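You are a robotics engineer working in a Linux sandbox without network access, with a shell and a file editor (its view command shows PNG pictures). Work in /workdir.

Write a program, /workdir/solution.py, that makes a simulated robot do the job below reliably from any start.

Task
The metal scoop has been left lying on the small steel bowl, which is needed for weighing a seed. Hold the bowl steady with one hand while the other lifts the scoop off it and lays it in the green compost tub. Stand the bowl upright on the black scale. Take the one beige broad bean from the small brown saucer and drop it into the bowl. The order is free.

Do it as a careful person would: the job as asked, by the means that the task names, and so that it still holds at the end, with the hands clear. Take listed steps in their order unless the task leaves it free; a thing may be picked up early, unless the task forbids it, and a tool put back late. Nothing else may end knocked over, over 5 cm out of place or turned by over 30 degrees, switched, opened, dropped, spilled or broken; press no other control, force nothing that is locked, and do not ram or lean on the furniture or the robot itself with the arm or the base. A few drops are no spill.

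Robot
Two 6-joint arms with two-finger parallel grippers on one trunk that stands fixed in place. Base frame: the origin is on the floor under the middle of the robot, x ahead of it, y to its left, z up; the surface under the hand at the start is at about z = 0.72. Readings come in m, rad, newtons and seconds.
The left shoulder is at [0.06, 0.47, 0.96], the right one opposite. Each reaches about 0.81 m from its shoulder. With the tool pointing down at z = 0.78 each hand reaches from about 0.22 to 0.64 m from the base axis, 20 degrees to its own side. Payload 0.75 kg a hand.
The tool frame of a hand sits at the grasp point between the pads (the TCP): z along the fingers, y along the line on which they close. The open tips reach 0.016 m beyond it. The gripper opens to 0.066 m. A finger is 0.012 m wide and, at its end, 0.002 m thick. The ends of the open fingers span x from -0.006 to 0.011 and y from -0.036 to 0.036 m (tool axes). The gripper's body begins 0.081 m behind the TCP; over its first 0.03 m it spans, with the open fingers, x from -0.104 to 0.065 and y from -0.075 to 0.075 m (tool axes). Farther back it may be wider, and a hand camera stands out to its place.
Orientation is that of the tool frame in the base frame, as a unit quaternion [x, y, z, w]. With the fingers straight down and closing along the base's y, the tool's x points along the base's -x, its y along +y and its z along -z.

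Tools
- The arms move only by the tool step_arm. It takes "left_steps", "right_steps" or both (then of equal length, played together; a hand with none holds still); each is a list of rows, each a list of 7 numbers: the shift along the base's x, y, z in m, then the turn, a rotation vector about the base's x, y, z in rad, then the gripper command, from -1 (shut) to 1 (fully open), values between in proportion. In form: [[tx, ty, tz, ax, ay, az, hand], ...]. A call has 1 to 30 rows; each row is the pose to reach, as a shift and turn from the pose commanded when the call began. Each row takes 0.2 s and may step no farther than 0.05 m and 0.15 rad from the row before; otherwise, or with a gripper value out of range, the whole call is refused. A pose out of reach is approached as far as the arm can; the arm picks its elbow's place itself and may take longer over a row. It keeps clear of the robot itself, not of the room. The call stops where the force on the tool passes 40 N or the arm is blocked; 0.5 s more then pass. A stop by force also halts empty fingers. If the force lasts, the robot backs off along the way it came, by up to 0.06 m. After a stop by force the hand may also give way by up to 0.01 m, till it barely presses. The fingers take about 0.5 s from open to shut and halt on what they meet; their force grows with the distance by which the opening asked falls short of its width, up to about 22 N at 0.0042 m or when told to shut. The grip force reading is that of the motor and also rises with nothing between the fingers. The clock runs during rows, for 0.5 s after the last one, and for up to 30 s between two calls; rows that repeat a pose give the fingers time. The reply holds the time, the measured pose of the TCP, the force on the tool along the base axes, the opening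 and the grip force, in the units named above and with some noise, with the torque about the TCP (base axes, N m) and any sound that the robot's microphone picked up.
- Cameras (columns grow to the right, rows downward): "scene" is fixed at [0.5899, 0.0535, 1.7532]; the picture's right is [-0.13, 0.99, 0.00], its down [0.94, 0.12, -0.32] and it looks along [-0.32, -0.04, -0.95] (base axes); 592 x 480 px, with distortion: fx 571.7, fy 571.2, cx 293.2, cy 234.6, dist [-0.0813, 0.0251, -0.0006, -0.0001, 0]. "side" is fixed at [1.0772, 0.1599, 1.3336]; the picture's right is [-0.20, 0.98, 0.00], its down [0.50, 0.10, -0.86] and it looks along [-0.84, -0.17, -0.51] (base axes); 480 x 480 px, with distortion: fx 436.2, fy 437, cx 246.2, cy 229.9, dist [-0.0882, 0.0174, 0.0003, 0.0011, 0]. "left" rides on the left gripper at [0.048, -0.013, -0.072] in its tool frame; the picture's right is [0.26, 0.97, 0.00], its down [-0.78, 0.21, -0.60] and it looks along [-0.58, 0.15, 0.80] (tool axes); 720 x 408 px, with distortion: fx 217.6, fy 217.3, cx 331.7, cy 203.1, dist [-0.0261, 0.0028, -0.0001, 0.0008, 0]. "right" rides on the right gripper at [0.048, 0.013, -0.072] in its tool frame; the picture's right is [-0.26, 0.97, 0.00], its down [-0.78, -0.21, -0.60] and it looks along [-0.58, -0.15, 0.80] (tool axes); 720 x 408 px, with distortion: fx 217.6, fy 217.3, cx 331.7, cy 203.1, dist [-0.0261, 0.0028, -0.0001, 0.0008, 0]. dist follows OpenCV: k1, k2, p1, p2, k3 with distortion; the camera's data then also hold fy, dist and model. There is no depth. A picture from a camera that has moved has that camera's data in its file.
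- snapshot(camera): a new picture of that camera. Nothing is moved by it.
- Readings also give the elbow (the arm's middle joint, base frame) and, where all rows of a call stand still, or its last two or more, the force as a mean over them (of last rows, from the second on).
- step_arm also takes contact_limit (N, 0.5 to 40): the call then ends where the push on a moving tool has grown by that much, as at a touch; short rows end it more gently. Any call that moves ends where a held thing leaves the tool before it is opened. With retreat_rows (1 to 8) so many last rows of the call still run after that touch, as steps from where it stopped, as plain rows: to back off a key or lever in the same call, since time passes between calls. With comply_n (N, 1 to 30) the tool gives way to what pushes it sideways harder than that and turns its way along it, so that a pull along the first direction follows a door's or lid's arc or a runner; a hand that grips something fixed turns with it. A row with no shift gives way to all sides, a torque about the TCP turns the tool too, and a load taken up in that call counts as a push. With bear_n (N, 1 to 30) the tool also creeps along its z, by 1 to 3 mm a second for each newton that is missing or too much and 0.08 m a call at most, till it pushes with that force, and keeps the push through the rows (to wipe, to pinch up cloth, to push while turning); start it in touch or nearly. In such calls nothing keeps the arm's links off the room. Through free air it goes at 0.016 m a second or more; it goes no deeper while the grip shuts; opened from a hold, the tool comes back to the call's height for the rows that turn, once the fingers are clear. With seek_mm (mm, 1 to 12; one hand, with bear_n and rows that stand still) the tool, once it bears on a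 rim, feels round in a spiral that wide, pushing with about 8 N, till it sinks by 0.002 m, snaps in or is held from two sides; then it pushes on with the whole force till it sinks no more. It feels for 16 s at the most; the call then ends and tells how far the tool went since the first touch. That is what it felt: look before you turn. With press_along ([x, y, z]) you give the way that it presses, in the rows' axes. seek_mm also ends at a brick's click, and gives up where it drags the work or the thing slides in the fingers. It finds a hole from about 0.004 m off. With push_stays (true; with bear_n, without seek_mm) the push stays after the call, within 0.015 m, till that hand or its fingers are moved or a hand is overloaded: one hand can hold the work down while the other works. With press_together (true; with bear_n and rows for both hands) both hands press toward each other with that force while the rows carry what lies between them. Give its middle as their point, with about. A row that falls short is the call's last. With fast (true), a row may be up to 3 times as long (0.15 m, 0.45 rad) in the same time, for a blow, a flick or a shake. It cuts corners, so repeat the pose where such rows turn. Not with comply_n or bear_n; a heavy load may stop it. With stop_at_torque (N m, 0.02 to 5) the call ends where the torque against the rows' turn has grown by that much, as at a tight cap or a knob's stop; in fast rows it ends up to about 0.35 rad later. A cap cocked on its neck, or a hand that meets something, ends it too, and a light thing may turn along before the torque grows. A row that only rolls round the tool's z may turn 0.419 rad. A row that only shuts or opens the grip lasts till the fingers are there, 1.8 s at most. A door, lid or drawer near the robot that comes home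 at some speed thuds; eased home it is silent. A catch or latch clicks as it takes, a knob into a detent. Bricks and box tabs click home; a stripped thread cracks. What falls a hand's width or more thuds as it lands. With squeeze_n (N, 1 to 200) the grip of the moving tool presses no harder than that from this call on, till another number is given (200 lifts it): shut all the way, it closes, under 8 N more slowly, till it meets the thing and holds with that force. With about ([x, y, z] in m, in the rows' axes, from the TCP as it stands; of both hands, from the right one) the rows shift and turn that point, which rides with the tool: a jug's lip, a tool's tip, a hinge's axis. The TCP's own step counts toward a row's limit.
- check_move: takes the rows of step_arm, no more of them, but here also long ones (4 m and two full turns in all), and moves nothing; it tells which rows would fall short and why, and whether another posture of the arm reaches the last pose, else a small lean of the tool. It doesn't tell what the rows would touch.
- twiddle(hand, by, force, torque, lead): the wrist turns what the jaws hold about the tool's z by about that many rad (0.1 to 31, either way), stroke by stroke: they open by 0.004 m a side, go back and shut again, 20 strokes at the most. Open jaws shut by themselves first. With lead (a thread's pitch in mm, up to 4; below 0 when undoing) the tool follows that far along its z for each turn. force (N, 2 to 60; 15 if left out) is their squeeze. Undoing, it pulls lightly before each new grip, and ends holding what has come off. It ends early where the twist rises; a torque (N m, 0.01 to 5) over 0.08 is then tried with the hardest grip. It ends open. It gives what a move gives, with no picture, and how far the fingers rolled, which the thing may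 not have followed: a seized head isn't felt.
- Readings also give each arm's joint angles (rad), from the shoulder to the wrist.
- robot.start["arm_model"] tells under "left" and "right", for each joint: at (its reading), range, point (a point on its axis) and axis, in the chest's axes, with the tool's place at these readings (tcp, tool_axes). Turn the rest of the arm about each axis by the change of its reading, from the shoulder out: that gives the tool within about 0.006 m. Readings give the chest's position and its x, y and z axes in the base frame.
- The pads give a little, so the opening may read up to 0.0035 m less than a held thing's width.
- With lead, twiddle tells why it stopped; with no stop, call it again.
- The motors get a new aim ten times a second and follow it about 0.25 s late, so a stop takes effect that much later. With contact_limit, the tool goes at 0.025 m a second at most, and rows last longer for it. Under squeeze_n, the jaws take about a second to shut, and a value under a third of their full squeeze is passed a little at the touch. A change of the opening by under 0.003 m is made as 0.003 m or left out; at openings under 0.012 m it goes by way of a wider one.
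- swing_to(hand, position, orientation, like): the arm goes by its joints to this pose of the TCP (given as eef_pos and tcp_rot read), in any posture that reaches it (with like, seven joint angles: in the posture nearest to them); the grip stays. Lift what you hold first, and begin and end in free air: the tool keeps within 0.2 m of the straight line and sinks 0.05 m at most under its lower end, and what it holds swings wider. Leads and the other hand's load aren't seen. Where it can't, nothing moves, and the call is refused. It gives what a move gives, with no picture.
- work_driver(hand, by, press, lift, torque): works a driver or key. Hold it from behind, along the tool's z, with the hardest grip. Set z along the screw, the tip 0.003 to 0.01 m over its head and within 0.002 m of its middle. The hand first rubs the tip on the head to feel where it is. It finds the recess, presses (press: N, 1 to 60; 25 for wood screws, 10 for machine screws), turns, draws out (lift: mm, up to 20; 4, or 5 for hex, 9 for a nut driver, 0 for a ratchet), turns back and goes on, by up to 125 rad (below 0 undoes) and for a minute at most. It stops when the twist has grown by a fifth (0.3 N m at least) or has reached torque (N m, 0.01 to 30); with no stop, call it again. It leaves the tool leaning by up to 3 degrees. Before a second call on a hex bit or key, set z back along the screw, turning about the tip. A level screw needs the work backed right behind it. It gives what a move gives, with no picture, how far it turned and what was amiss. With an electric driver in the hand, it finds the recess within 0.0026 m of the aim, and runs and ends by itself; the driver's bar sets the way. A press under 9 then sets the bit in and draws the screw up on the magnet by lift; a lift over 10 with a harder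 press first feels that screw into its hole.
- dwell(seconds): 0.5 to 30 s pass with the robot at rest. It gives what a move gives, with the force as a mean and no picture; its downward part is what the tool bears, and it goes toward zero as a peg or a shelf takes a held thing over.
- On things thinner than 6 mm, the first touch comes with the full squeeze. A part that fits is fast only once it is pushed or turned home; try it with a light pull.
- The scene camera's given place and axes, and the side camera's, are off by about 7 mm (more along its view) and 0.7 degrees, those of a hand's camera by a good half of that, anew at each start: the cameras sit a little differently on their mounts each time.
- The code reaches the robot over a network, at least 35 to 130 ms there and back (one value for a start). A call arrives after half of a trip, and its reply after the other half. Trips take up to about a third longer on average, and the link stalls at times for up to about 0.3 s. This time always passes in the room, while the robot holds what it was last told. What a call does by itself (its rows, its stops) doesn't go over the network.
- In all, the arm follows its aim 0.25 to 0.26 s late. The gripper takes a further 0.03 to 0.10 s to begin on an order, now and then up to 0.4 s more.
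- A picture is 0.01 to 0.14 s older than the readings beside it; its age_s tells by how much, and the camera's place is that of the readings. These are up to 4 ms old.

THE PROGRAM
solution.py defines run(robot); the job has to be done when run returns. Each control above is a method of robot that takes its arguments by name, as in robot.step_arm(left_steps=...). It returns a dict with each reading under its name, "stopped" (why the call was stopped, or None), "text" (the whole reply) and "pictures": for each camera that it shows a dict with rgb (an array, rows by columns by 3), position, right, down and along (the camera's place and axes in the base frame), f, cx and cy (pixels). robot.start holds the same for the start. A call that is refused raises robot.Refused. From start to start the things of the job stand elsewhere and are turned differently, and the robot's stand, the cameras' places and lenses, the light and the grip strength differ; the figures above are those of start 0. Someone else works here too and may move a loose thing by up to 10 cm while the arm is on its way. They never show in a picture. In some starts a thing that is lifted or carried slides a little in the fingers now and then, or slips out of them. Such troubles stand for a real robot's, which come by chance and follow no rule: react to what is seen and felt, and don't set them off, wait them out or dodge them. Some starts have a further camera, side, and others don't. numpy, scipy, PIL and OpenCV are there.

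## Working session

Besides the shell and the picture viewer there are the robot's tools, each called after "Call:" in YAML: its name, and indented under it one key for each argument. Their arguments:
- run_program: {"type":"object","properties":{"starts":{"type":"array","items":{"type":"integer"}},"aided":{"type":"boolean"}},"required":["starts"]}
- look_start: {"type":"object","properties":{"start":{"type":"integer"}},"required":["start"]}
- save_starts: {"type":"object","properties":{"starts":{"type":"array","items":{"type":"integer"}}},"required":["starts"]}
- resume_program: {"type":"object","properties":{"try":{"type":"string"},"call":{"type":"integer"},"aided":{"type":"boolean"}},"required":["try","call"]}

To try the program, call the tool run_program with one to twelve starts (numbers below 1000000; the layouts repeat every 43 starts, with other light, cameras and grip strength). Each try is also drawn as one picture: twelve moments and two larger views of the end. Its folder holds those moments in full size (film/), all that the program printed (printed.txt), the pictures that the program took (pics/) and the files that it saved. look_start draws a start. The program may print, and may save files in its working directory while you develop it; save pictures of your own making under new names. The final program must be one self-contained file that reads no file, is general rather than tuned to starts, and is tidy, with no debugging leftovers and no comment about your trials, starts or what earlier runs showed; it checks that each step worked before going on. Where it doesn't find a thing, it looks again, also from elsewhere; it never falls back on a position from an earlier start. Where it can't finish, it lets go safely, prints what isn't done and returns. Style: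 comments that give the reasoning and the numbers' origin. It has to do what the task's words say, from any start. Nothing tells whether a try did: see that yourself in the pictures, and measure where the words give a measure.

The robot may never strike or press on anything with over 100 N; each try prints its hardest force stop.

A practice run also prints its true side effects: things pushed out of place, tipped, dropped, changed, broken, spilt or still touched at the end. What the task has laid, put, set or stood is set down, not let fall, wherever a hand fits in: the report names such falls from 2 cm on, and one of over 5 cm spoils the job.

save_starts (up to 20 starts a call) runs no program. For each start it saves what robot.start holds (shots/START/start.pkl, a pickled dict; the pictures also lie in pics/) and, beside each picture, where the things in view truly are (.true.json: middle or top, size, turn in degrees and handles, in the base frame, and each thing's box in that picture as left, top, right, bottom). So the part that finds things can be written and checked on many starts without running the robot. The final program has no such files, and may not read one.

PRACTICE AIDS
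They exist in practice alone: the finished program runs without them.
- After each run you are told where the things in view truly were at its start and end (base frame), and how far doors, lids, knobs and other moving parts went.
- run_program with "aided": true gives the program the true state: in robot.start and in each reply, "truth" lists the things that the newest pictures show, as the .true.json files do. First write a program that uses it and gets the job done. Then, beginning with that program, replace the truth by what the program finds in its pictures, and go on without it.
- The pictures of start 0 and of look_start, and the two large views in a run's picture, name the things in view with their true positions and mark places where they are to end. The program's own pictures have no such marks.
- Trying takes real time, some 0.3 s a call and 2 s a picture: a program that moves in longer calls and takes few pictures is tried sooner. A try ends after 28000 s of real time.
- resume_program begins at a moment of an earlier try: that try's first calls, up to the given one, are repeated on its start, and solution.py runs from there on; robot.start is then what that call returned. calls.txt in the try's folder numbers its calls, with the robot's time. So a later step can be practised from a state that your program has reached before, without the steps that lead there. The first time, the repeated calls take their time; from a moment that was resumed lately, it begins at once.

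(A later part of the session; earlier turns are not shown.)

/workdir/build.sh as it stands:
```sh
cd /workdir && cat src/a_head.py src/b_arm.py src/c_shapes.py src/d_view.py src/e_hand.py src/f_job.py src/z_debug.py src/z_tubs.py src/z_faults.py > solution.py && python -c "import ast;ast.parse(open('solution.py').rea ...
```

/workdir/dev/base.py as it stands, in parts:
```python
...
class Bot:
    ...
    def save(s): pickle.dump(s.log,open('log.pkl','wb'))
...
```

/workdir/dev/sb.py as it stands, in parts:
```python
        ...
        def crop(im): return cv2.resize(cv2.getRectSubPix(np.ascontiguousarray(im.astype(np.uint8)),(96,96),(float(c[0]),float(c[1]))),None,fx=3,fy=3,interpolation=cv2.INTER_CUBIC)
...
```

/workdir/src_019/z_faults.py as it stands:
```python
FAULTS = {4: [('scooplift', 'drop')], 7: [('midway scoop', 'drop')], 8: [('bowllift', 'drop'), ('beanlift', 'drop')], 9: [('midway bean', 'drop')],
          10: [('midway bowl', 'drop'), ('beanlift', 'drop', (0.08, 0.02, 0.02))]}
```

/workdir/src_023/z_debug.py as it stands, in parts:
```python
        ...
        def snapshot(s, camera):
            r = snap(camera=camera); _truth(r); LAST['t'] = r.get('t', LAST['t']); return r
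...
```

View /tmp/v.png

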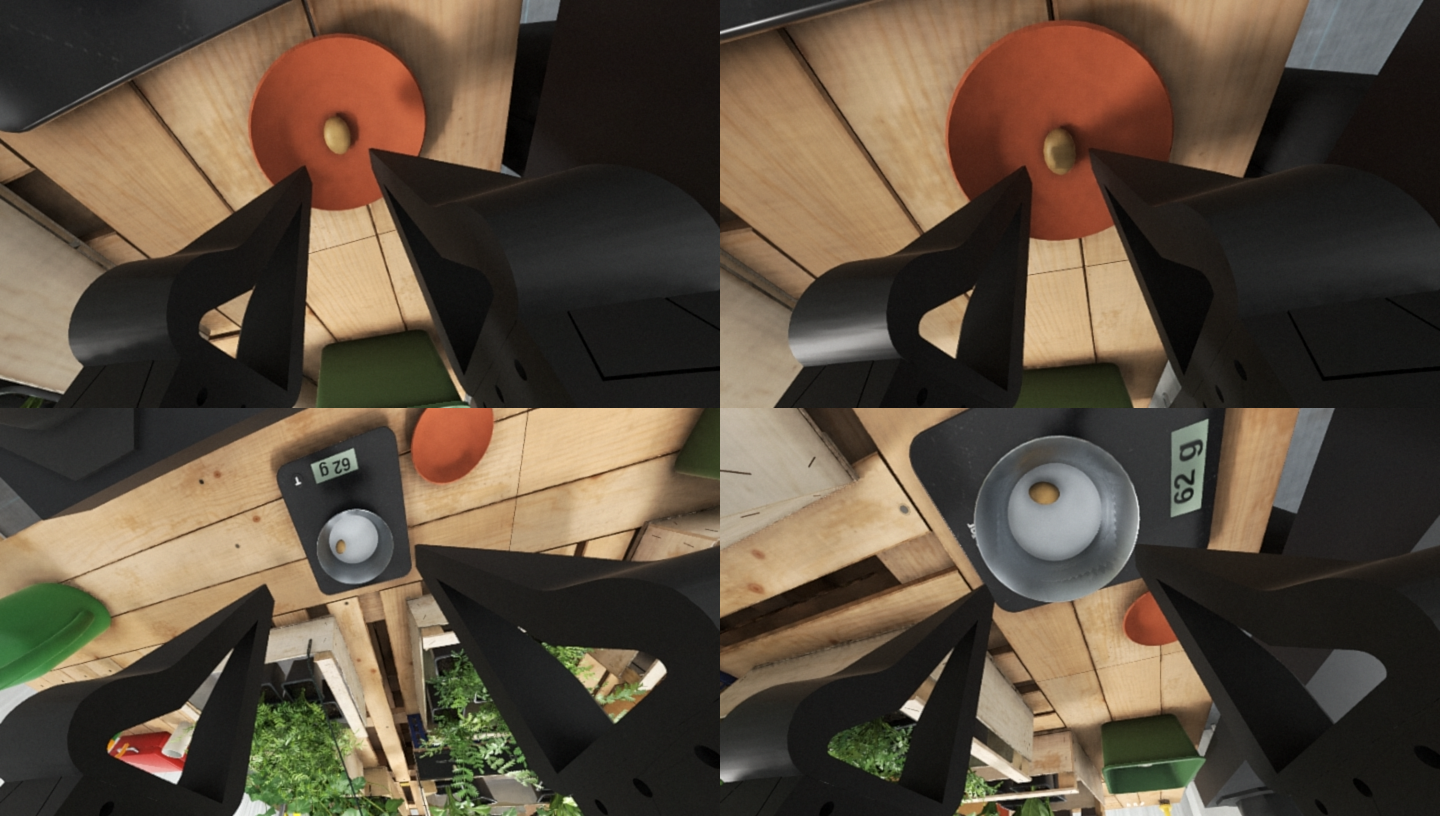

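```bash
cd /workdir && cat > solution.py <<'E'
def run(robot):
    s = robot.start
    print({k: s[k] for k in s if k.startswith("right_") and "elbow" not in k})
    robot.snapshot(camera="right")
    robot.snapshot(camera="side")
    robot.snapshot(camera="scene")
E
```

```text
(no output)
```

Call:
resume_program:
  try: "026_start1001"
  call: 153

```text
start 1001: the program ran to its end; ended at 244 s after 3 calls; force stops 0; side effects: bean is still touched; picture: runs/027_start1001/film.png
truly, at the start (base frame, m): weighing dish middle [0.355, 0.0, 0.743], turned -90.0 degrees; compost scoop middle [0.355, -0.01, 0.778], turned -89.0 degrees; compost tub middle [0.313, 0.313, 0.765], turned 85.0 degrees; seed scale pan top [0.343, -0.25, 0.738], turned -90.0 degrees; broad bean seed middle [0.23, -0.1, 0.727], turned -90.0 degrees; wire card holder middle [0.587, -0.33, 0.983], turned -90.0 degrees; seed scale middle [0.325, -0.25, 0.729], turned -90.0 degrees; comfrey leaves middle [0.571, 0.266, 0.861], turned to 0.0 degrees (shut 0.0, open 75.0); tansy leaves middle [0.615, -0.141, 0.844], turned to 0.1 degrees (shut 0.0, open 75.0); tansy leaves middle [0.59, 0.032, 0.844], turned to -0.0 degrees (shut 0.0, open 75.0); seed scale tare button middle [0.239, -0.305, 0.739], slid to -0.0 (shut 0.0, open 0.002); comfrey leaves middle [0.566, 0.311, 0.871], turned to 0.2 degrees (shut 0.0, open 75.0); tansy leaves middle [0.575, -0.02, 0.842], turned to 0.3 degrees (shut 0.0, open 75.0); tansy leaves middle [0.616, -0.088, 0.831], turned to 0.0 degrees (shut 0.0, open 75.0); bean saucer middle [0.23, -0.1, 0.73], turned -90.0 degrees; tansy plant middle [0.618, -0.119, 0.766], turned -86.0 degrees
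truly, at the end (base frame, m): weighing dish middle [0.345, -0.251, 0.761], turned -141.0 degrees; compost scoop middle [0.295, 0.3, 0.761], turned -129.0 degrees; compost tub middle [0.312, 0.313, 0.765], turned 85.0 degrees; seed scale pan top [0.343, -0.25, 0.738], turned -90.0 degrees; broad bean seed middle [0.305, -0.173, 0.814], turned -85.0 degrees; seed scale middle [0.325, -0.25, 0.729], turned -90.0 degrees; bean saucer middle [0.255, -0.099, 0.73], turned -93.0 degrees; seed scale tare button middle [0.239, -0.305, 0.739], slid to -0.0 (shut 0.0, open 0.002); tansy leaves middle [0.575, -0.02, 0.842], turned to 0.3 degrees (shut 0.0, open 75.0); tansy leaves middle [0.615, -0.141, 0.844], turned to 0.1 degrees (shut 0.0, open 75.0); comfrey leaves middle [0.557, 0.41, 0.88], turned to 0.6 degrees (shut 0.0, open 75.0); tansy leaves middle [0.616, -0.088, 0.831], turned to 0.0 degrees (shut 0.0, open 75.0); tansy plant middle [0.618, -0.119, 0.766], turned -86.0 degrees; comfrey leaves middle [0.566, 0.311, 0.871], turned to 0.2 degrees (shut 0.0, open 75.0); tansy plant middle [0.588, 0.007, 0.766], turned -93.0 degrees; tansy leaves middle [0.59, 0.032, 0.844], turned to -0.0 degrees (shut 0.0, open 75.0)
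truly, parts that move: comfrey leaves turns from 0 (shut) to 75 (open) degrees: 0 at the start, 0 to 0.2 on the way, 0.2 at the end; tansy leaves turns from 0 (shut) to 75 (open) degrees: 0.1 at the start, 0 to 0.1 on the way, 0 at the end; tansy leaves turns from 0 (shut) to 75 (open) degrees: -0 at the start, -0 to 0.3 on the way, -0 at the end; seed scale tare button slides from 0 (shut) to 2 (open) mm: -0 at the start, -0 to -0 on the way, -0 at the end; comfrey leaves turns from 0 (shut) to 75 (open) degrees: 0.6 at the start, -0.3 to 0.6 on the way, 0.6 at the end; tagetes leaves turns from 0 (shut) to 75 (open) degrees: 0.1 at the start, 0.1 to 0.1 on the way, 0.1 at the end; tagetes leaves turns from 0 (shut) to 75 (open) degrees: -0 at the start, -0 to -0 on the way, -0 at the end; tansy leaves turns from 0 (shut) to 75 (open) degrees: 0.1 at the start, 0.1 to 0.3 on the way, 0.1 at the end
{'right_eef_pos': [0.3013, -0.1613, 0.8268], 'right_tcp_rot': [0.764, -0.645, -0.02, -0.008], 'right_force': [10.0, 12.6, -5.6], 'right_ft_torque': [-0.27, 0.28, 0.01], 'right_finger_gap': 0.0144, 'right_gripper_force': 9.6, 'right_joint angles': [0.887, 0.354, 0.0, 1.92, 0.052, 0.853, -0.888]}
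```

Call:
resume_program:
  try: "026_start1001"
  call: 151

```text
start 1001: the program ran to its end; ended at 239 s after 3 calls; force stops 0; side effects: bean is still touched; picture: runs/028_start1001/film.png
truly, at the start (base frame, m): weighing dish middle [0.355, 0.0, 0.743], turned -90.0 degrees; compost scoop middle [0.355, -0.01, 0.778], turned -89.0 degrees; compost tub middle [0.313, 0.313, 0.765], turned 85.0 degrees; seed scale pan top [0.343, -0.25, 0.738], turned -90.0 degrees; broad bean seed middle [0.23, -0.1, 0.727], turned -90.0 degrees; wire card holder middle [0.587, -0.33, 0.983], turned -90.0 degrees; seed scale middle [0.325, -0.25, 0.729], turned -90.0 degrees; comfrey leaves middle [0.571, 0.266, 0.861], turned to 0.0 degrees (shut 0.0, open 75.0); tansy leaves middle [0.615, -0.141, 0.844], turned to 0.1 degrees (shut 0.0, open 75.0); tansy leaves middle [0.59, 0.032, 0.844], turned to -0.0 degrees (shut 0.0, open 75.0); seed scale tare button middle [0.239, -0.305, 0.739], slid to -0.0 (shut 0.0, open 0.002); comfrey leaves middle [0.566, 0.311, 0.871], turned to 0.2 degrees (shut 0.0, open 75.0); tansy leaves middle [0.575, -0.02, 0.842], turned to 0.3 degrees (shut 0.0, open 75.0); tansy leaves middle [0.616, -0.088, 0.831], turned to 0.0 degrees (shut 0.0, open 75.0); bean saucer middle [0.23, -0.1, 0.73], turned -90.0 degrees; tansy plant middle [0.618, -0.119, 0.766], turned -86.0 degrees
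truly, at the end (base frame, m): weighing dish middle [0.345, -0.251, 0.761], turned -141.0 degrees; compost scoop middle [0.295, 0.3, 0.761], turned -129.0 degrees; compost tub middle [0.312, 0.313, 0.765], turned 85.0 degrees; seed scale pan top [0.343, -0.25, 0.738], turned -90.0 degrees; broad bean seed middle [0.261, -0.098, 0.758], turned -88.0 degrees; bean saucer middle [0.255, -0.099, 0.73], turned -93.0 degrees; seed scale middle [0.325, -0.25, 0.729], turned -90.0 degrees; seed scale tare button middle [0.239, -0.305, 0.739], slid to -0.0 (shut 0.0, open 0.002); comfrey leaves middle [0.557, 0.41, 0.88], turned to 0.6 degrees (shut 0.0, open 75.0); tansy leaves middle [0.575, -0.02, 0.842], turned to 0.3 degrees (shut 0.0, open 75.0); comfrey leaves middle [0.566, 0.311, 0.871], turned to 0.2 degrees (shut 0.0, open 75.0); tansy plant middle [0.588, 0.007, 0.766], turned -93.0 degrees; comfrey leaves middle [0.571, 0.266, 0.861], turned to 0.0 degrees (shut 0.0, open 75.0); comfrey leaves middle [0.591, 0.385, 0.872], turned to -0.3 degrees (shut 0.0, open 75.0); tansy plant middle [0.618, -0.119, 0.766], turned -86.0 degrees; tansy leaves middle [0.59, 0.032, 0.844], turned to -0.0 degrees (shut 0.0, open 75.0)
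truly, parts that move: comfrey leaves turns from 0 (shut) to 75 (open) degrees: 0 at the start, 0 to 0.2 on the way, 0 at the end; tansy leaves turns from 0 (shut) to 75 (open) degrees: 0.1 at the start, 0 to 0.1 on the way, 0 at the end; tansy leaves turns from 0 (shut) to 75 (open) degrees: -0 at the start, -0 to 0.3 on the way, -0 at the end; seed scale tare button slides from 0 (shut) to 2 (open) mm: -0 at the start, -0 to -0 on the way, -0 at the end; comfrey leaves turns from 0 (shut) to 75 (open) degrees: 0.6 at the start, -0.3 to 0.6 on the way, -0.3 at the end; tagetes leaves turns from 0 (shut) to 75 (open) degrees: 0.1 at the start, 0.1 to 0.1 on the way, 0.1 at the end; tagetes leaves turns from 0 (shut) to 75 (open) degrees: -0 at the start, -0 to -0 on the way, -0 at the end; tansy leaves turns from 0 (shut) to 75 (open) degrees: 0.1 at the start, 0.1 to 0.3 on the way, 0.1 at the end
{'right_eef_pos': [0.2564, -0.0842, 0.77], 'right_tcp_rot': [0.764, -0.645, -0.018, -0.01], 'right_force': [4.8, 10.3, -9.8], 'right_ft_torque': [0.35, -0.19, 0.0], 'right_finger_gap': 0.0144, 'right_gripper_force': 9.8, 'right_joint angles': [1.086, 0.574, 0.0, 1.77, 0.044, 0.771, -0.686]}
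```

Call:
resume_program:
  try: "026_start1001"
  call: 154

```text
start 1001: the program ran to its end; ended at 246 s after 3 calls; force stops 0; side effects: bean is still touched; picture: runs/029_start1001/film.png
truly, at the start (base frame, m): weighing dish middle [0.355, 0.0, 0.743], turned -90.0 degrees; compost scoop middle [0.355, -0.01, 0.778], turned -89.0 degrees; compost tub middle [0.313, 0.313, 0.765], turned 85.0 degrees; seed scale pan top [0.343, -0.25, 0.738], turned -90.0 degrees; broad bean seed middle [0.23, -0.1, 0.727], turned -90.0 degrees; wire card holder middle [0.587, -0.33, 0.983], turned -90.0 degrees; seed scale middle [0.325, -0.25, 0.729], turned -90.0 degrees; comfrey leaves middle [0.571, 0.266, 0.861], turned to 0.0 degrees (shut 0.0, open 75.0); tansy leaves middle [0.615, -0.141, 0.844], turned to 0.1 degrees (shut 0.0, open 75.0); tansy leaves middle [0.59, 0.032, 0.844], turned to -0.0 degrees (shut 0.0, open 75.0); seed scale tare button middle [0.239, -0.305, 0.739], slid to -0.0 (shut 0.0, open 0.002); comfrey leaves middle [0.566, 0.311, 0.871], turned to 0.2 degrees (shut 0.0, open 75.0); tansy leaves middle [0.575, -0.02, 0.842], turned to 0.3 degrees (shut 0.0, open 75.0); tansy leaves middle [0.616, -0.088, 0.831], turned to 0.0 degrees (shut 0.0, open 75.0); bean saucer middle [0.23, -0.1, 0.73], turned -90.0 degrees; tansy plant middle [0.618, -0.119, 0.766], turned -86.0 degrees
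truly, at the end (base frame, m): weighing dish middle [0.345, -0.251, 0.761], turned -141.0 degrees; compost scoop middle [0.295, 0.3, 0.761], turned -129.0 degrees; compost tub middle [0.312, 0.313, 0.765], turned 85.0 degrees; seed scale pan top [0.343, -0.25, 0.738], turned -90.0 degrees; broad bean seed middle [0.347, -0.251, 0.813], turned -97.0 degrees; seed scale middle [0.325, -0.25, 0.729], turned -90.0 degrees; seed scale tare button middle [0.239, -0.305, 0.739], slid to -0.0 (shut 0.0, open 0.002); bean saucer middle [0.255, -0.099, 0.73], turned -93.0 degrees; tansy leaves middle [0.615, -0.141, 0.844], turned to 0.1 degrees (shut 0.0, open 75.0); tansy plant middle [0.618, -0.119, 0.766], turned -86.0 degrees; tansy leaves middle [0.616, -0.088, 0.831], turned to 0.0 degrees (shut 0.0, open 75.0); comfrey leaves middle [0.557, 0.41, 0.88], turned to 0.6 degrees (shut 0.0, open 75.0); tansy leaves middle [0.575, -0.02, 0.842], turned to 0.3 degrees (shut 0.0, open 75.0); comfrey leaves middle [0.566, 0.311, 0.871], turned to 0.2 degrees (shut 0.0, open 75.0); tagetes leaves middle [0.619, -0.439, 0.882], turned to 0.1 degrees (shut 0.0, open 75.0); comfrey leaves middle [0.571, 0.266, 0.861], turned to 0.0 degrees (shut 0.0, open 75.0)
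truly, parts that move: comfrey leaves turns from 0 (shut) to 75 (open) degrees: 0 at the start, 0 to 0.2 on the way, 0 at the end; tansy leaves turns from 0 (shut) to 75 (open) degrees: 0.1 at the start, 0 to 0.1 on the way, 0 at the end; tansy leaves turns from 0 (shut) to 75 (open) degrees: -0 at the start, -0 to 0.3 on the way, 0.3 at the end; seed scale tare button slides from 0 (shut) to 2 (open) mm: -0 at the start, -0 to -0 on the way, -0 at the end; comfrey leaves turns from 0 (shut) to 75 (open) degrees: 0.6 at the start, 0.6 to 0.6 on the way, 0.6 at the end; tagetes leaves turns from 0 (shut) to 75 (open) degrees: 0.1 at the start, 0.1 to 0.1 on the way, 0.1 at the end
{'right_eef_pos': [0.3461, -0.2407, 0.8256], 'right_tcp_rot': [0.71, -0.703, 0.002, -0.021], 'right_force': [8.8, 7.7, -6.6], 'right_ft_torque': [0.05, 0.05, 0.0], 'right_finger_gap': 0.0144, 'right_gripper_force': 9.8, 'right_joint angles': [0.675, 0.281, 0.0, 2.049, 0.0, 0.77, -0.906]}
```

```bash
cd /workdir && cp final.py solution.py && md5sum solution.py && ls runs | tail -4
```

```text
8bb351dfd39846e64d2758a24e48c75b  solution.py
026_start8023
027_start1001
028_start1001
029_start1001
```

```bash
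cd /workdir && ls runs/027_start1001/pics runs/028_start1001/pics runs/029_start1001/pics | grep png | tr '\n' ' ' && python - <<'E'
from PIL import Image
import glob
W=Image.new('RGB',(1500,900))
for i,r in enumerate(['028','027','029']):
    f=sorted(glob.glob(f'runs/{r}_start1001/pics/*_right.png'))[-1]
    W.paste(Image.open(f).convert('RGB').crop((250,80,450,240)).resize((500,400),Image.LANCZOS),(i*500,0))
    f=sorted(glob.glob(f'runs/{r}_start1001/pics/*_side.png'))[-1]
    W.paste(Image.open(f).convert('RGB').resize((500,500),Image.LANCZOS),(i*500,400))
W.save('/tmp/v.png')
E
```

```text
185_right.png 186_side.png 187_scene.png 183_right.png 184_side.png 185_scene.png 187_right.png 188_side.png 189_scene.png 
```

View /tmp/v.png

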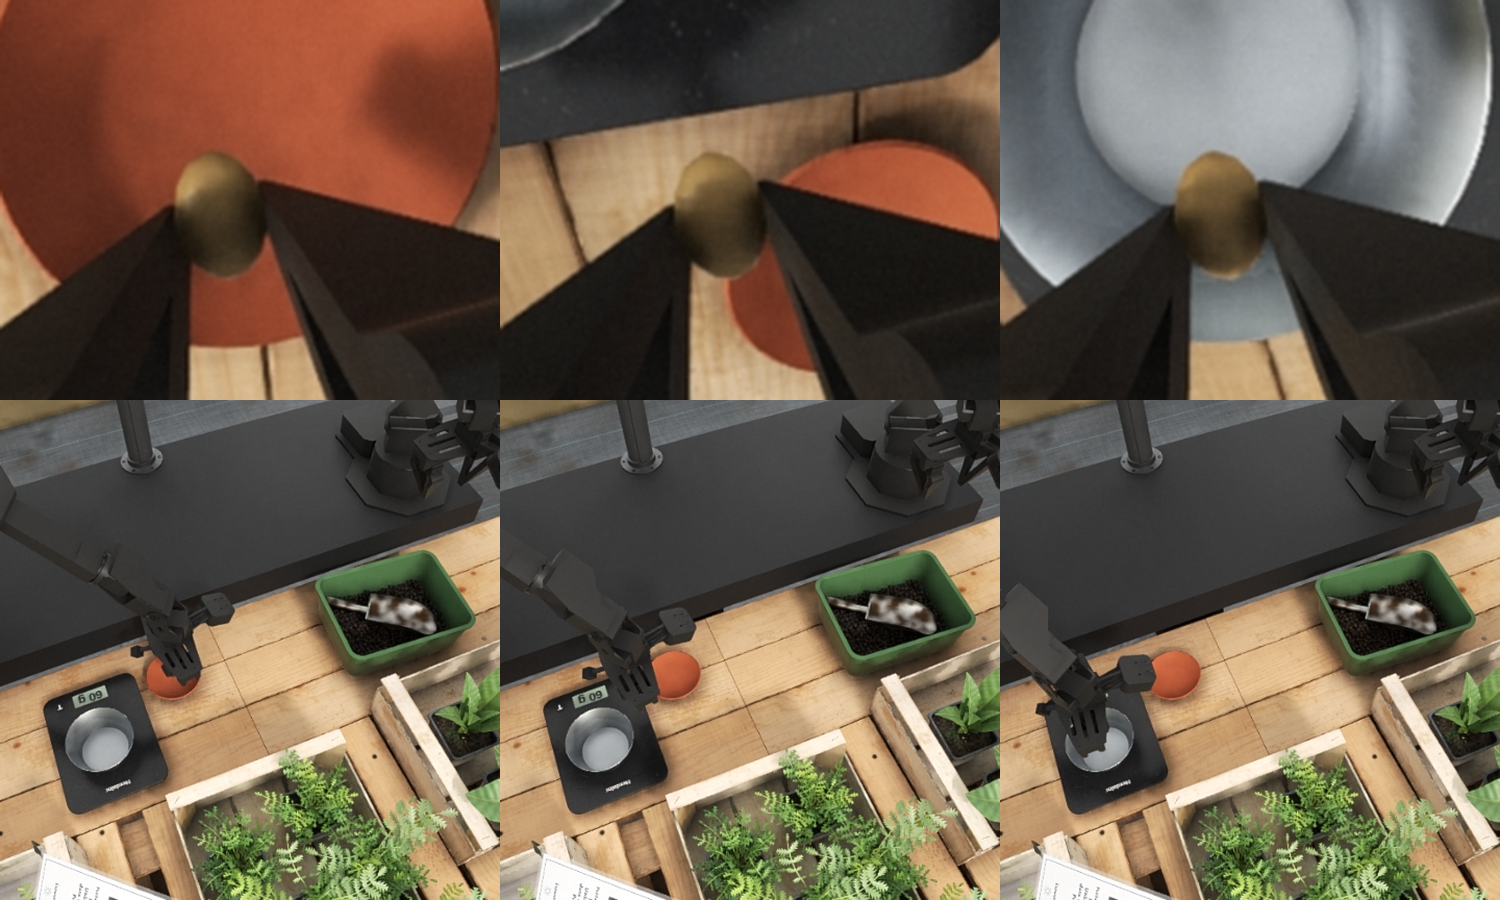

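```bash
cd /workdir && python - <<'E'
from PIL import Image, ImageDraw
d='runs/026_start2003/pics/'
ns=['116_right.png','118_right.png','134_right.png','141_right.png','145_right.png','147_right.png','156_right.png','193_right.png']
W=Image.new('RGB',(1440,408*4))
for i,n in enumerate(ns):
    im=Image.open(d+n).convert('RGB'); ImageDraw.Draw(im).text((5,5),n,fill=(255,255,0)); W.paste(im,((i%2)*720,(i//2)*408))
W.save('/tmp/v.png')
E
cat src/z_debug.py | head -120; cat dev/lib.py | head -80
```

```text
import pickle, time
np.set_printoptions(precision=1, suppress=True, linewidth=220)
LOG, LAST, TRUE, LEARNT, JOB, OUT = [], {}, {}, [], [], []
_print = print
FAULT = []
def say(*a):
    OUT.append(' '.join(str(x) for x in a))
def _truth(reply):
    t = reply.get('truth')
    if t: TRUE.update({x['name']: x for x in (t['things'] if isinstance(t, dict) else t)})
def BEGIN(job):
    JOB.append(job); robot = job.robot; snap = robot.snapshot; _truth(robot.start)
    t = TRUE.get('compost tub')
    if t: FAULT.extend(FAULTS.get(min(TUBS, key=lambda s: np.linalg.norm(np.array(TUBS[s]) - t['centre'])), []))
    LAST.update({k: v for k, v in robot.start.items() if k not in ('pictures', 'text', 'truth')})
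    class R:
        def __getattr__(s, k): return getattr(robot, k)
        def snapshot(s, camera):
            r = snap(camera=camera); _truth(r); LAST['t'] = r.get('t', LAST['t']); return r
    job.robot = job.left.robot = job.right.robot = R()
def END(job):
    for l in LOG: l['pic'] = dict(l['pic'], rgb=cv2.imencode('.png', l['pic']['rgb'])[1])
    pickle.dump(dict(log=LOG, learnt=LEARNT), open('log.pkl', 'wb'))
    open('out.txt', 'w').write('\n'.join(OUT) + '\n')
def TEXT(arm, reply):
    LAST.update({k: v for k, v in reply.items() if k not in ('pictures', 'text', 'truth')})
    extra = [l for l in reply['text'].split('\n') if not l.startswith(('left', 'right', 'chest', 't:'))]
    if extra or reply['stopped']: say('   TEXT', reply['stopped'], extra)
def LEARN(arm, q, terms):
    LEARNT.append(dict(side=arm.side, q=q, got=arm.q.copy(), terms=terms, lag=(terms * arm.lag).sum(1) + q - arm.q, model=arm.lag.copy(), stops=arm.doubt[:, 0, 0].copy()))
def MOVE(arm, pose):
    say(f"  {arm.side[0]} t={LAST['t']:.0f} to", pose.p * 1000, 'err', (arm.pose.p - pose.p) * 1000, 'deg', np.degrees(rotvec(arm.pose.R @ pose.R.T)), 'way', arm.way.astype(int), 'q', np.round(arm.q, 2).tolist(), 'Fz', LAST[arm.side + '_force'][2], 'gap', round(arm.gap * 1000, 1))
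def LOWER(arm, depth, behind):
    OUT[-1] += ('' if OUT[-1].endswith('N') else '\n    feel') + f" {depth*1000:.0f}:{behind*1000:.1f}/{LAST[arm.side + '_force'][2]:.0f}N"
def CALIB(hand, score):
    hand.cq = score(hand.shift[None])[0]
def LOOK(hand, picture, view, tag='look'):
    e = dict(tag=tag, cam=hand if isinstance(hand, str) else hand.side, pic=picture, read=dict(LAST), truth=dict(TRUE), fits=[],
             state=dict(eye=view.eye, pivot=view.pivot, tip=view.tip, tip_doubt=view.tip_doubt, seen=np.packbits(view.seen > .5)))
    if not isinstance(hand, str): e.update(hold=hand.hold and (hand.hold.p, hand.hold.R), shift=hand.shift, pose=(hand.pose.p, hand.pose.R))
    LOG.append(e)
    say(f" [{len(LOG)-1}] {tag} {e['cam']}" + ('' if isinstance(hand, str) else f" shift {hand.shift*1000} cq {hand.cq:.2f}"))
NAMES = {'bowl with the scoop': 'weighing dish', 'bowl': 'weighing dish', 'scoop': 'compost scoop', 'scale': 'seed scale', 'tub': 'compost tub', 'saucer': 'bean saucer', 'bean': 'broad bean seed'}
def FOUND(shape, f):
    name = [k for k, v in globals().items() if v is shape][0]
    LOG[-1]['fits'].append(dict(shape=name, p=f.p, R=f.R, tip=f.tip, quality=f.quality, sight=f.sight))
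    t = TRUE.get(NAMES[shape.name]); o = ''
    if t: o = f"off {(f.p - [*t['centre'][:2], t['foot_top_z'][0]]) * 1000} trueyaw {t['yaw']}"
    say(f"     {name} {f.p*1000} yaw {f.yaw:.0f} tip {np.degrees(f.tip)} q {f.quality:.2f} s {f.sight:.2f} {o}")
def STEP(tag, hand):
    for f in list(FAULT):
        if f[0] == tag:
            FAULT.remove(f); say('FAULT', f); _print('FAULT', f)
            if f[1] == 'drop':
                if len(f) > 2: hand.go(hand.pose.moved(np.array(f[2])))
                hand.grip(hand.gap + 0.03); hand.grip(0); raise Trouble('injected slip')
            else:
                job = JOB[0]; P = job.places[f[1]]; mv = lambda P: Place(P.p + [*f[2][:2], 0], about_z(f[2][2]) @ P.R); job.places[f[1]] = mv(P)
                if f[1] == 'tub': job.tub_marks = {c: m and mv(m) for c, m in job.tub_marks.items()}
    if not TRUE: return say(' STEP', tag, 'gap', hand.gap)
    picture = hand.robot.snapshot(camera=hand.side)['pictures'][hand.side]
    view = View(picture); view.eye = view.eye + hand.pose.R @ hand.shift; view.pivot, view.tip, view.tip_doubt = hand.pose.p, hand.tip, 0.06; view.hide(hand.fingers())
    LOOK(hand, picture, view, tag); o = f'     gap {hand.gap*1000:.1f}'
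    for n in ('weighing dish', 'compost scoop', 'broad bean seed'):
        t = TRUE[n]; o += f" | {n.split()[1]} {np.array(t['centre'])*1000} y{t['yaw']:.0f} t{t['tilt']}"
    if hand.load:
        pl = hand.pose @ hand.hold; o += f" | thought {pl.p*1000} y{pl.yaw:.0f} pitch {np.degrees(np.arcsin((turn([*-hand.tip,0])@pl.R)[2,0])):.0f}"
    say(o)
def MISS(m): say('   miss', np.array(m) * (1 if isinstance(m, tuple) else 1000))
def TROUBLE(job, t):
    say('TROUBLE', t); job.overview('scene'); LOG[-1]['tag'] = 'trouble'
    if TRUE: say('     ' + ' | '.join(f"{n.split()[1]} {np.array(TRUE[n]['centre'])*1000} y{TRUE[n]['yaw']:.0f} t{TRUE[n]['tilt']}" for n in dict.fromkeys(NAMES.values()) if n in TRUE))
import pickle,sys,cv2,numpy as np,glob,time,types,os
sys.path.insert(0,'/workdir')
from mont import mont
for f in ('a_head','b_arm','c_shapes','d_view','e_hand','f_job'): exec(compile(open(f'/workdir/src/{f}.py').read(),f,'exec'))
np.set_printoptions(precision=1,suppress=True,linewidth=200)
def load(run):
    D=pickle.load(open(sorted(glob.glob(f'/workdir/runs/{run}/log.pkl'))[-1],'rb'))
    return D['log']
def view_of(l):
    pic=dict(l['pic'],rgb=cv2.imdecode(l['pic']['rgb'],1)); v=View(pic); s=l['state']
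    v.eye,v.pivot,v.tip,v.tip_doubt=s['eye'],s['pivot'],s['tip'],s['tip_doubt']; v.seen=np.unpackbits(s['seen'])[:v.seen.size].reshape(v.seen.shape).astype(np.float32)
    return v
def fits_of(l):
    R=[]
    for f in l['fits']:
        s=Sighting(f['p'],f['R'],f['tip'],0,np.zeros(1),np.zeros(1)); s.quality,s.sight=f['quality'],f['sight']; R.append((globals().get(f['shape'],SCOOP),s))
    return R
def draw(v,fits,zoom=1,crop=None):
    im=v.rgb[...,::-1].copy(); im=255*(im/255)**.8; im[...,0]=np.maximum(im[...,0],(1-v.seen)*90)
    im=cv2.resize(im.astype(np.uint8),None,fx=zoom,fy=zoom,interpolation=cv2.INTER_AREA if zoom<1 else cv2.INTER_CUBIC); allp=[]
    for sh,pl in fits:
        tip=getattr(pl,'tip',np.zeros(2)); P=Place(v.as_seen(pl.p,tip),turn([*tip,0])@pl.R)
        pts,sg=v.probes(sh,P,0.0); uv=(v.pixels(P.of(pts[:len(sg)]))+.5)*zoom-.5; allp.append(uv)
        for q in uv:
            if abs(q).max()<5000: cv2.circle(im,tuple(np.round(q*8).astype(int)),7,(0,255,255),-1,cv2.LINE_AA,3)
    if crop:
        c=np.median(np.vstack(allp),0) if allp else np.array(im.shape[1::-1])/2; x0=int(np.clip(c[0]-crop[0]/2,0,max(0,im.shape[1]-crop[0]))); y0=int(np.clip(c[1]-crop[1]/2,0,max(0,im.shape[0]-crop[1])))
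        im=im[y0:y0+crop[1],x0:x0+crop[0]]
    return im
```

View /tmp/v.png

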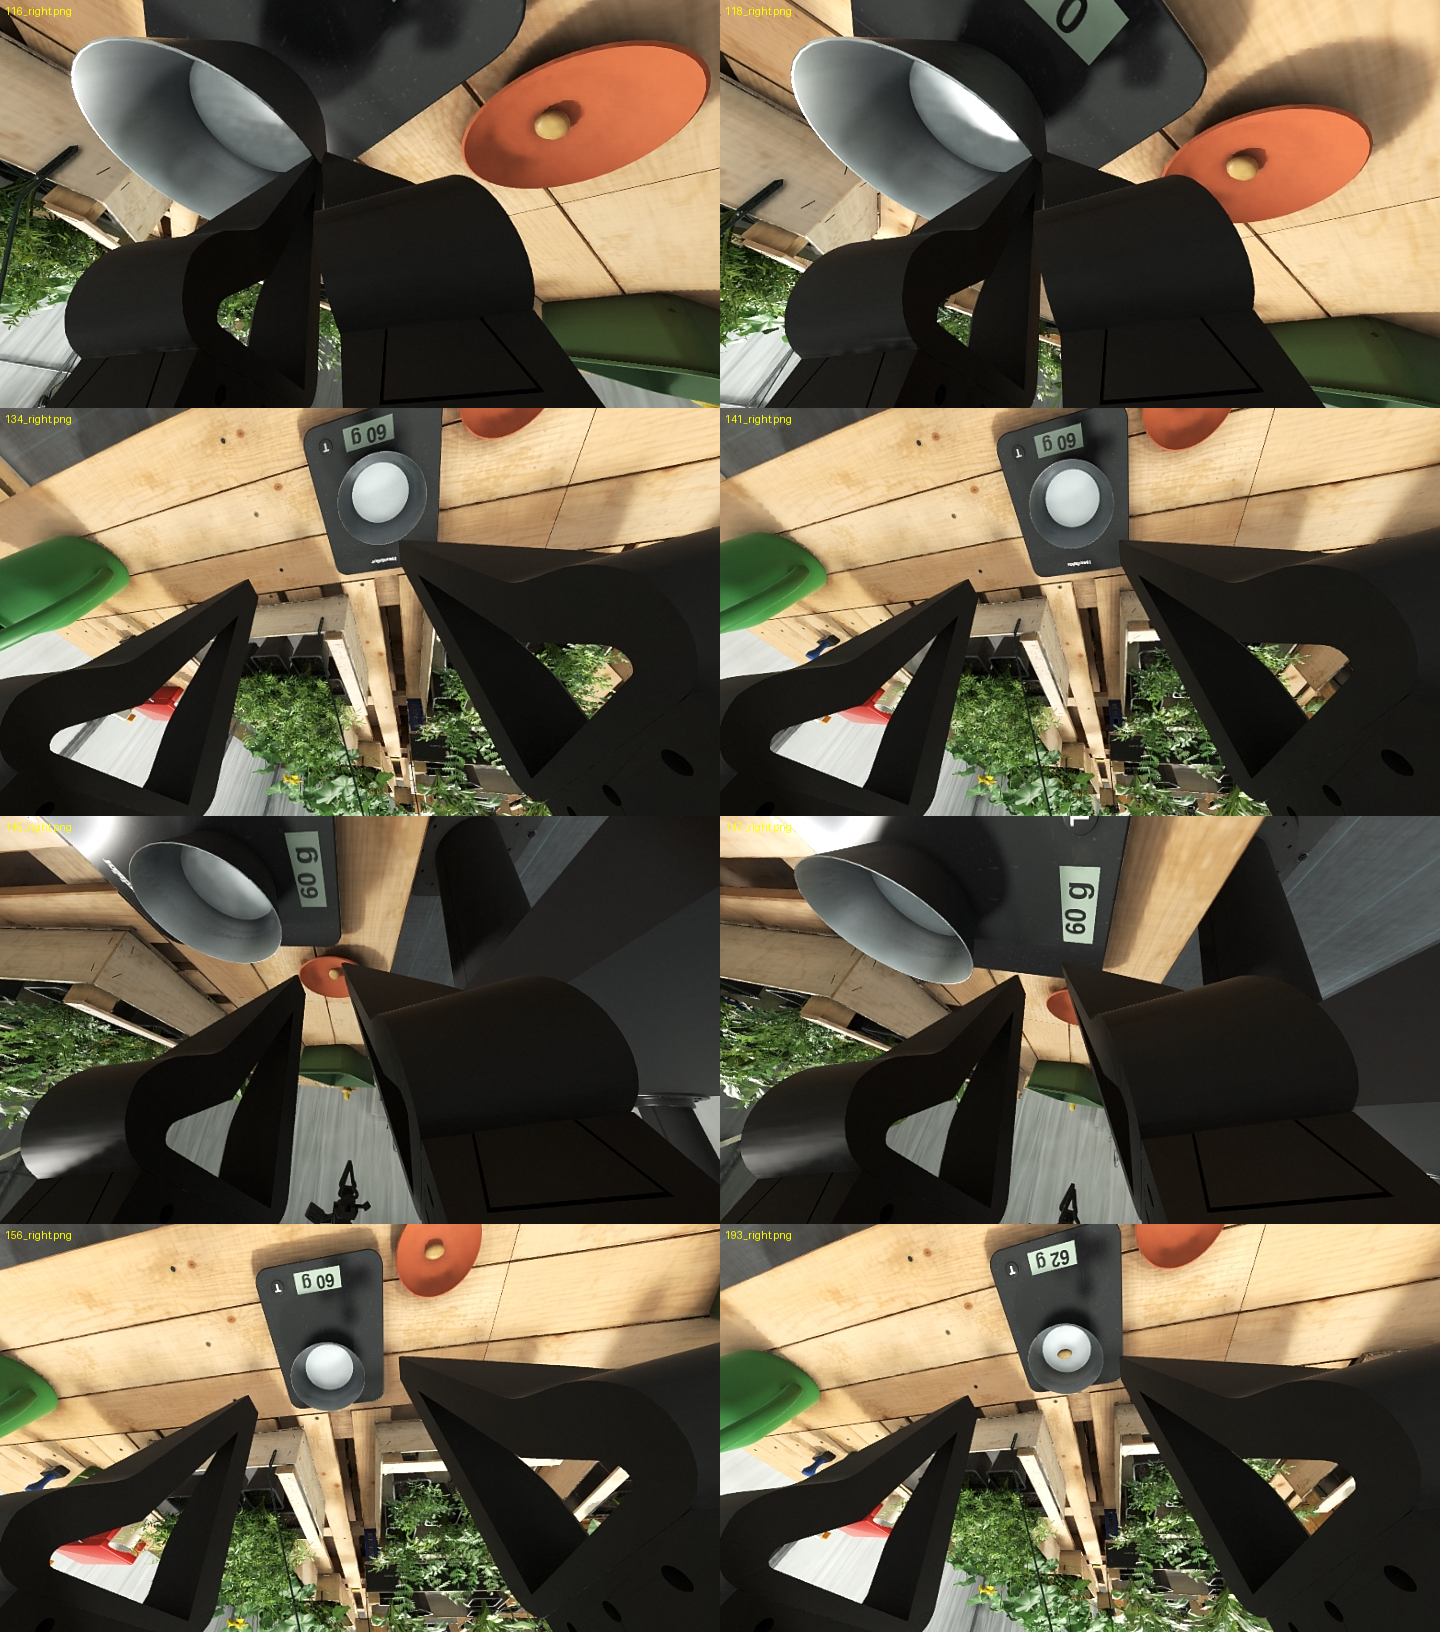

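```bash
cd /workdir && cat src/z_faults.py && diff -r src src_023 && sh build.sh && sed -n '/^def run/,/^import pickle/p' solution.py
```

```text
FAULTS = {}
 1678 10688 86172 solution.py
def run(robot):
    job = Job(robot)
    BEGIN(job)
    try:
        job.do()
    finally:
        END(job)


import pickle, time
```

Call:
run_program:
  starts: [2003,41]
  aided: true

```text
start 2003: the program ran to its end; ended at 264 s after 188 calls; force stops 0; side effects: none; picture: runs/030_start2003/film.png
truly, at the start (base frame, m): weighing dish middle [0.455, -0.05, 0.743], turned -90.0 degrees; compost scoop middle [0.455, -0.06, 0.778], turned -89.0 degrees; compost tub middle [0.347, 0.321, 0.765], turned 114.0 degrees; seed scale pan top [0.443, -0.3, 0.738], turned -90.0 degrees; broad bean seed middle [0.33, -0.15, 0.727], turned -90.0 degrees; bean saucer middle [0.33, -0.15, 0.73], turned -90.0 degrees; seed scale middle [0.425, -0.3, 0.729], turned -90.0 degrees; seed scale tare button middle [0.339, -0.355, 0.739], slid to -0.0 (shut 0.0, open 0.002); comfrey leaves middle [0.671, 0.216, 0.861], turned to 0.0 degrees (shut 0.0, open 75.0); comfrey leaves middle [0.666, 0.261, 0.871], turned to 0.2 degrees (shut 0.0, open 75.0); tansy leaves middle [0.674, -0.07, 0.842], turned to 0.3 degrees (shut 0.0, open 75.0); comfrey leaves middle [0.657, 0.36, 0.88], turned to 0.6 degrees (shut 0.0, open 75.0); wire card holder middle [0.687, -0.38, 0.983], turned -90.0 degrees; tansy leaves middle [0.69, -0.018, 0.844], turned to -0.0 degrees (shut 0.0, open 75.0); tansy leaves middle [0.715, -0.191, 0.844], turned to 0.1 degrees (shut 0.0, open 75.0); comfrey leaves middle [0.691, 0.335, 0.872], turned to -0.3 degrees (shut 0.0, open 75.0)
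truly, at the end (base frame, m): weighing dish middle [0.449, -0.298, 0.761], turned -132.0 degrees; compost scoop middle [0.33, 0.32, 0.761], turned -101.0 degrees; compost tub middle [0.347, 0.321, 0.765], turned 114.0 degrees; seed scale pan top [0.443, -0.3, 0.738], turned -90.0 degrees; broad bean seed middle [0.446, -0.296, 0.745], turned -75.0 degrees; seed scale tare button middle [0.339, -0.355, 0.739], slid to -0.0 (shut 0.0, open 0.002); seed scale middle [0.425, -0.3, 0.729], turned -90.0 degrees; bean saucer middle [0.329, -0.148, 0.73], turned -90.0 degrees; comfrey leaves middle [0.657, 0.36, 0.88], turned to 0.6 degrees (shut 0.0, open 75.0); wire card holder middle [0.687, -0.38, 0.983], turned -90.0 degrees; comfrey leaves middle [0.666, 0.261, 0.871], turned to 0.2 degrees (shut 0.0, open 75.0); comfrey leaves middle [0.691, 0.335, 0.872], turned to -0.3 degrees (shut 0.0, open 75.0); comfrey leaves middle [0.671, 0.216, 0.861], turned to 0.0 degrees (shut 0.0, open 75.0)
truly, parts that move: seed scale tare button slides from 0 (shut) to 2 (open) mm: -0 at the start, -0 to -0 on the way, -0 at the end; comfrey leaves turns from 0 (shut) to 75 (open) degrees: 0 at the start, 0 to 0.2 on the way, 0 at the end; tansy leaves turns from 0 (shut) to 75 (open) degrees: 0.3 at the start, -0 to 0.3 on the way, -0 at the end; comfrey leaves turns from 0 (shut) to 75 (open) degrees: 0.6 at the start, -0.3 to 0.6 on the way, -0.3 at the end; tansy leaves turns from 0 (shut) to 75 (open) degrees: 0.1 at the start, 0 to 0.1 on the way, 0 at the end; tagetes leaves turns from 0 (shut) to 75 (open) degrees: 0.1 at the start, 0.1 to 0.1 on the way, 0.1 at the end; comfrey leaves turns from 0 (shut) to 75 (open) degrees: 0 at the start, 0 to 0.6 on the way, 0.6 at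 the end; tansy leaves turns from 0 (shut) to 75 (open) degrees: 0.3 at the start, 0.3 to 0.3 on the way, 0.3 at the end
move_bowl: the scale is not where it was
Done.

start 41: the program ran to its end; ended at 241 s after 170 calls; force stops 0; side effects: none; picture: runs/030_start41/film.png
truly, at the start (base frame, m): weighing dish middle [0.405, 0.0, 0.743], turned -90.0 degrees; compost scoop middle [0.405, -0.009, 0.778], turned -89.0 degrees; compost tub middle [0.379, 0.253, 0.765], turned 96.0 degrees; seed scale pan top [0.393, -0.25, 0.738], turned -90.0 degrees; broad bean seed middle [0.28, -0.1, 0.727], turned -90.0 degrees; bean saucer middle [0.28, -0.1, 0.73], turned -90.0 degrees; seed scale middle [0.375, -0.25, 0.729], turned -90.0 degrees; seed scale tare button middle [0.289, -0.305, 0.739], slid to -0.0 (shut 0.0, open 0.002); comfrey leaves middle [0.621, 0.266, 0.861], turned to 0.0 degrees (shut 0.0, open 75.0); wire card holder middle [0.637, -0.33, 0.983], turned -90.0 degrees; tansy leaves middle [0.64, 0.033, 0.844], turned to -0.0 degrees (shut 0.0, open 75.0); comfrey leaves middle [0.616, 0.311, 0.871], turned to 0.2 degrees (shut 0.0, open 75.0); tansy leaves middle [0.625, -0.02, 0.842], turned to 0.3 degrees (shut 0.0, open 75.0); tansy leaves middle [0.665, -0.141, 0.844], turned to 0.1 degrees (shut 0.0, open 75.0); comfrey leaves middle [0.607, 0.41, 0.88], turned to 0.6 degrees (shut 0.0, open 75.0); tansy leaves middle [0.666, -0.088, 0.831], turned to 0.0 degrees (shut 0.0, open 75.0)
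truly, at the end (base frame, m): weighing dish middle [0.4, -0.248, 0.761], turned -137.0 degrees; compost scoop middle [0.356, 0.25, 0.761], turned -119.0 degrees; compost tub middle [0.375, 0.251, 0.765], turned 95.0 degrees; seed scale pan top [0.393, -0.25, 0.738], turned -90.0 degrees; broad bean seed middle [0.4, -0.25, 0.745], turned -94.0 degrees; seed scale tare button middle [0.289, -0.305, 0.739], slid to -0.0 (shut 0.0, open 0.002); seed scale middle [0.375, -0.25, 0.729], turned -90.0 degrees; wire card holder middle [0.637, -0.33, 0.983], turned -90.0 degrees; comfrey leaves middle [0.607, 0.41, 0.88], turned to 0.6 degrees (shut 0.0, open 75.0); comfrey leaves middle [0.616, 0.311, 0.871], turned to 0.2 degrees (shut 0.0, open 75.0); comfrey leaves middle [0.621, 0.266, 0.861], turned to 0.0 degrees (shut 0.0, open 75.0); comfrey leaves middle [0.641, 0.386, 0.872], turned to -0.3 degrees (shut 0.0, open 75.0); bean saucer middle [0.277, -0.099, 0.73], turned -90.0 degrees; tagetes leaves middle [0.669, -0.439, 0.882], turned to 0.1 degrees (shut 0.0, open 75.0); comfrey plant middle [0.622, 0.284, 0.769], turned -93.0 degrees; comfrey plant middle [0.63, 0.402, 0.769], turned -87.0 degrees
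truly, parts that move: seed scale tare button slides from 0 (shut) to 2 (open) mm: -0 at the start, -0 to -0 on the way, -0 at the end; comfrey leaves turns from 0 (shut) to 75 (open) degrees: 0 at the start, 0 to 0.2 on the way, 0 at the end; tansy leaves turns from 0 (shut) to 75 (open) degrees: -0 at the start, -0 to 0.3 on the way, -0 at the end; tansy leaves turns from 0 (shut) to 75 (open) degrees: 0.1 at the start, 0 to 0.1 on the way, 0 at the end; comfrey leaves turns from 0 (shut) to 75 (open) degrees: 0.6 at the start, -0.3 to 0.6 on the way, -0.3 at the end; tagetes leaves turns from 0 (shut) to 75 (open) degrees: 0.1 at the start, 0.1 to 0.1 on the way, 0.1 at the end; tansy leaves turns from 0 (shut) to 75 (open) degrees: -0 at the start, -0 to 0.3 on the way, 0.3 at the end; tansy leaves turns from 0 (shut) to 75 (open) degrees: 0.3 at the start, 0.3 to 0.3 on the way, 0.3 at the end
Done.
```

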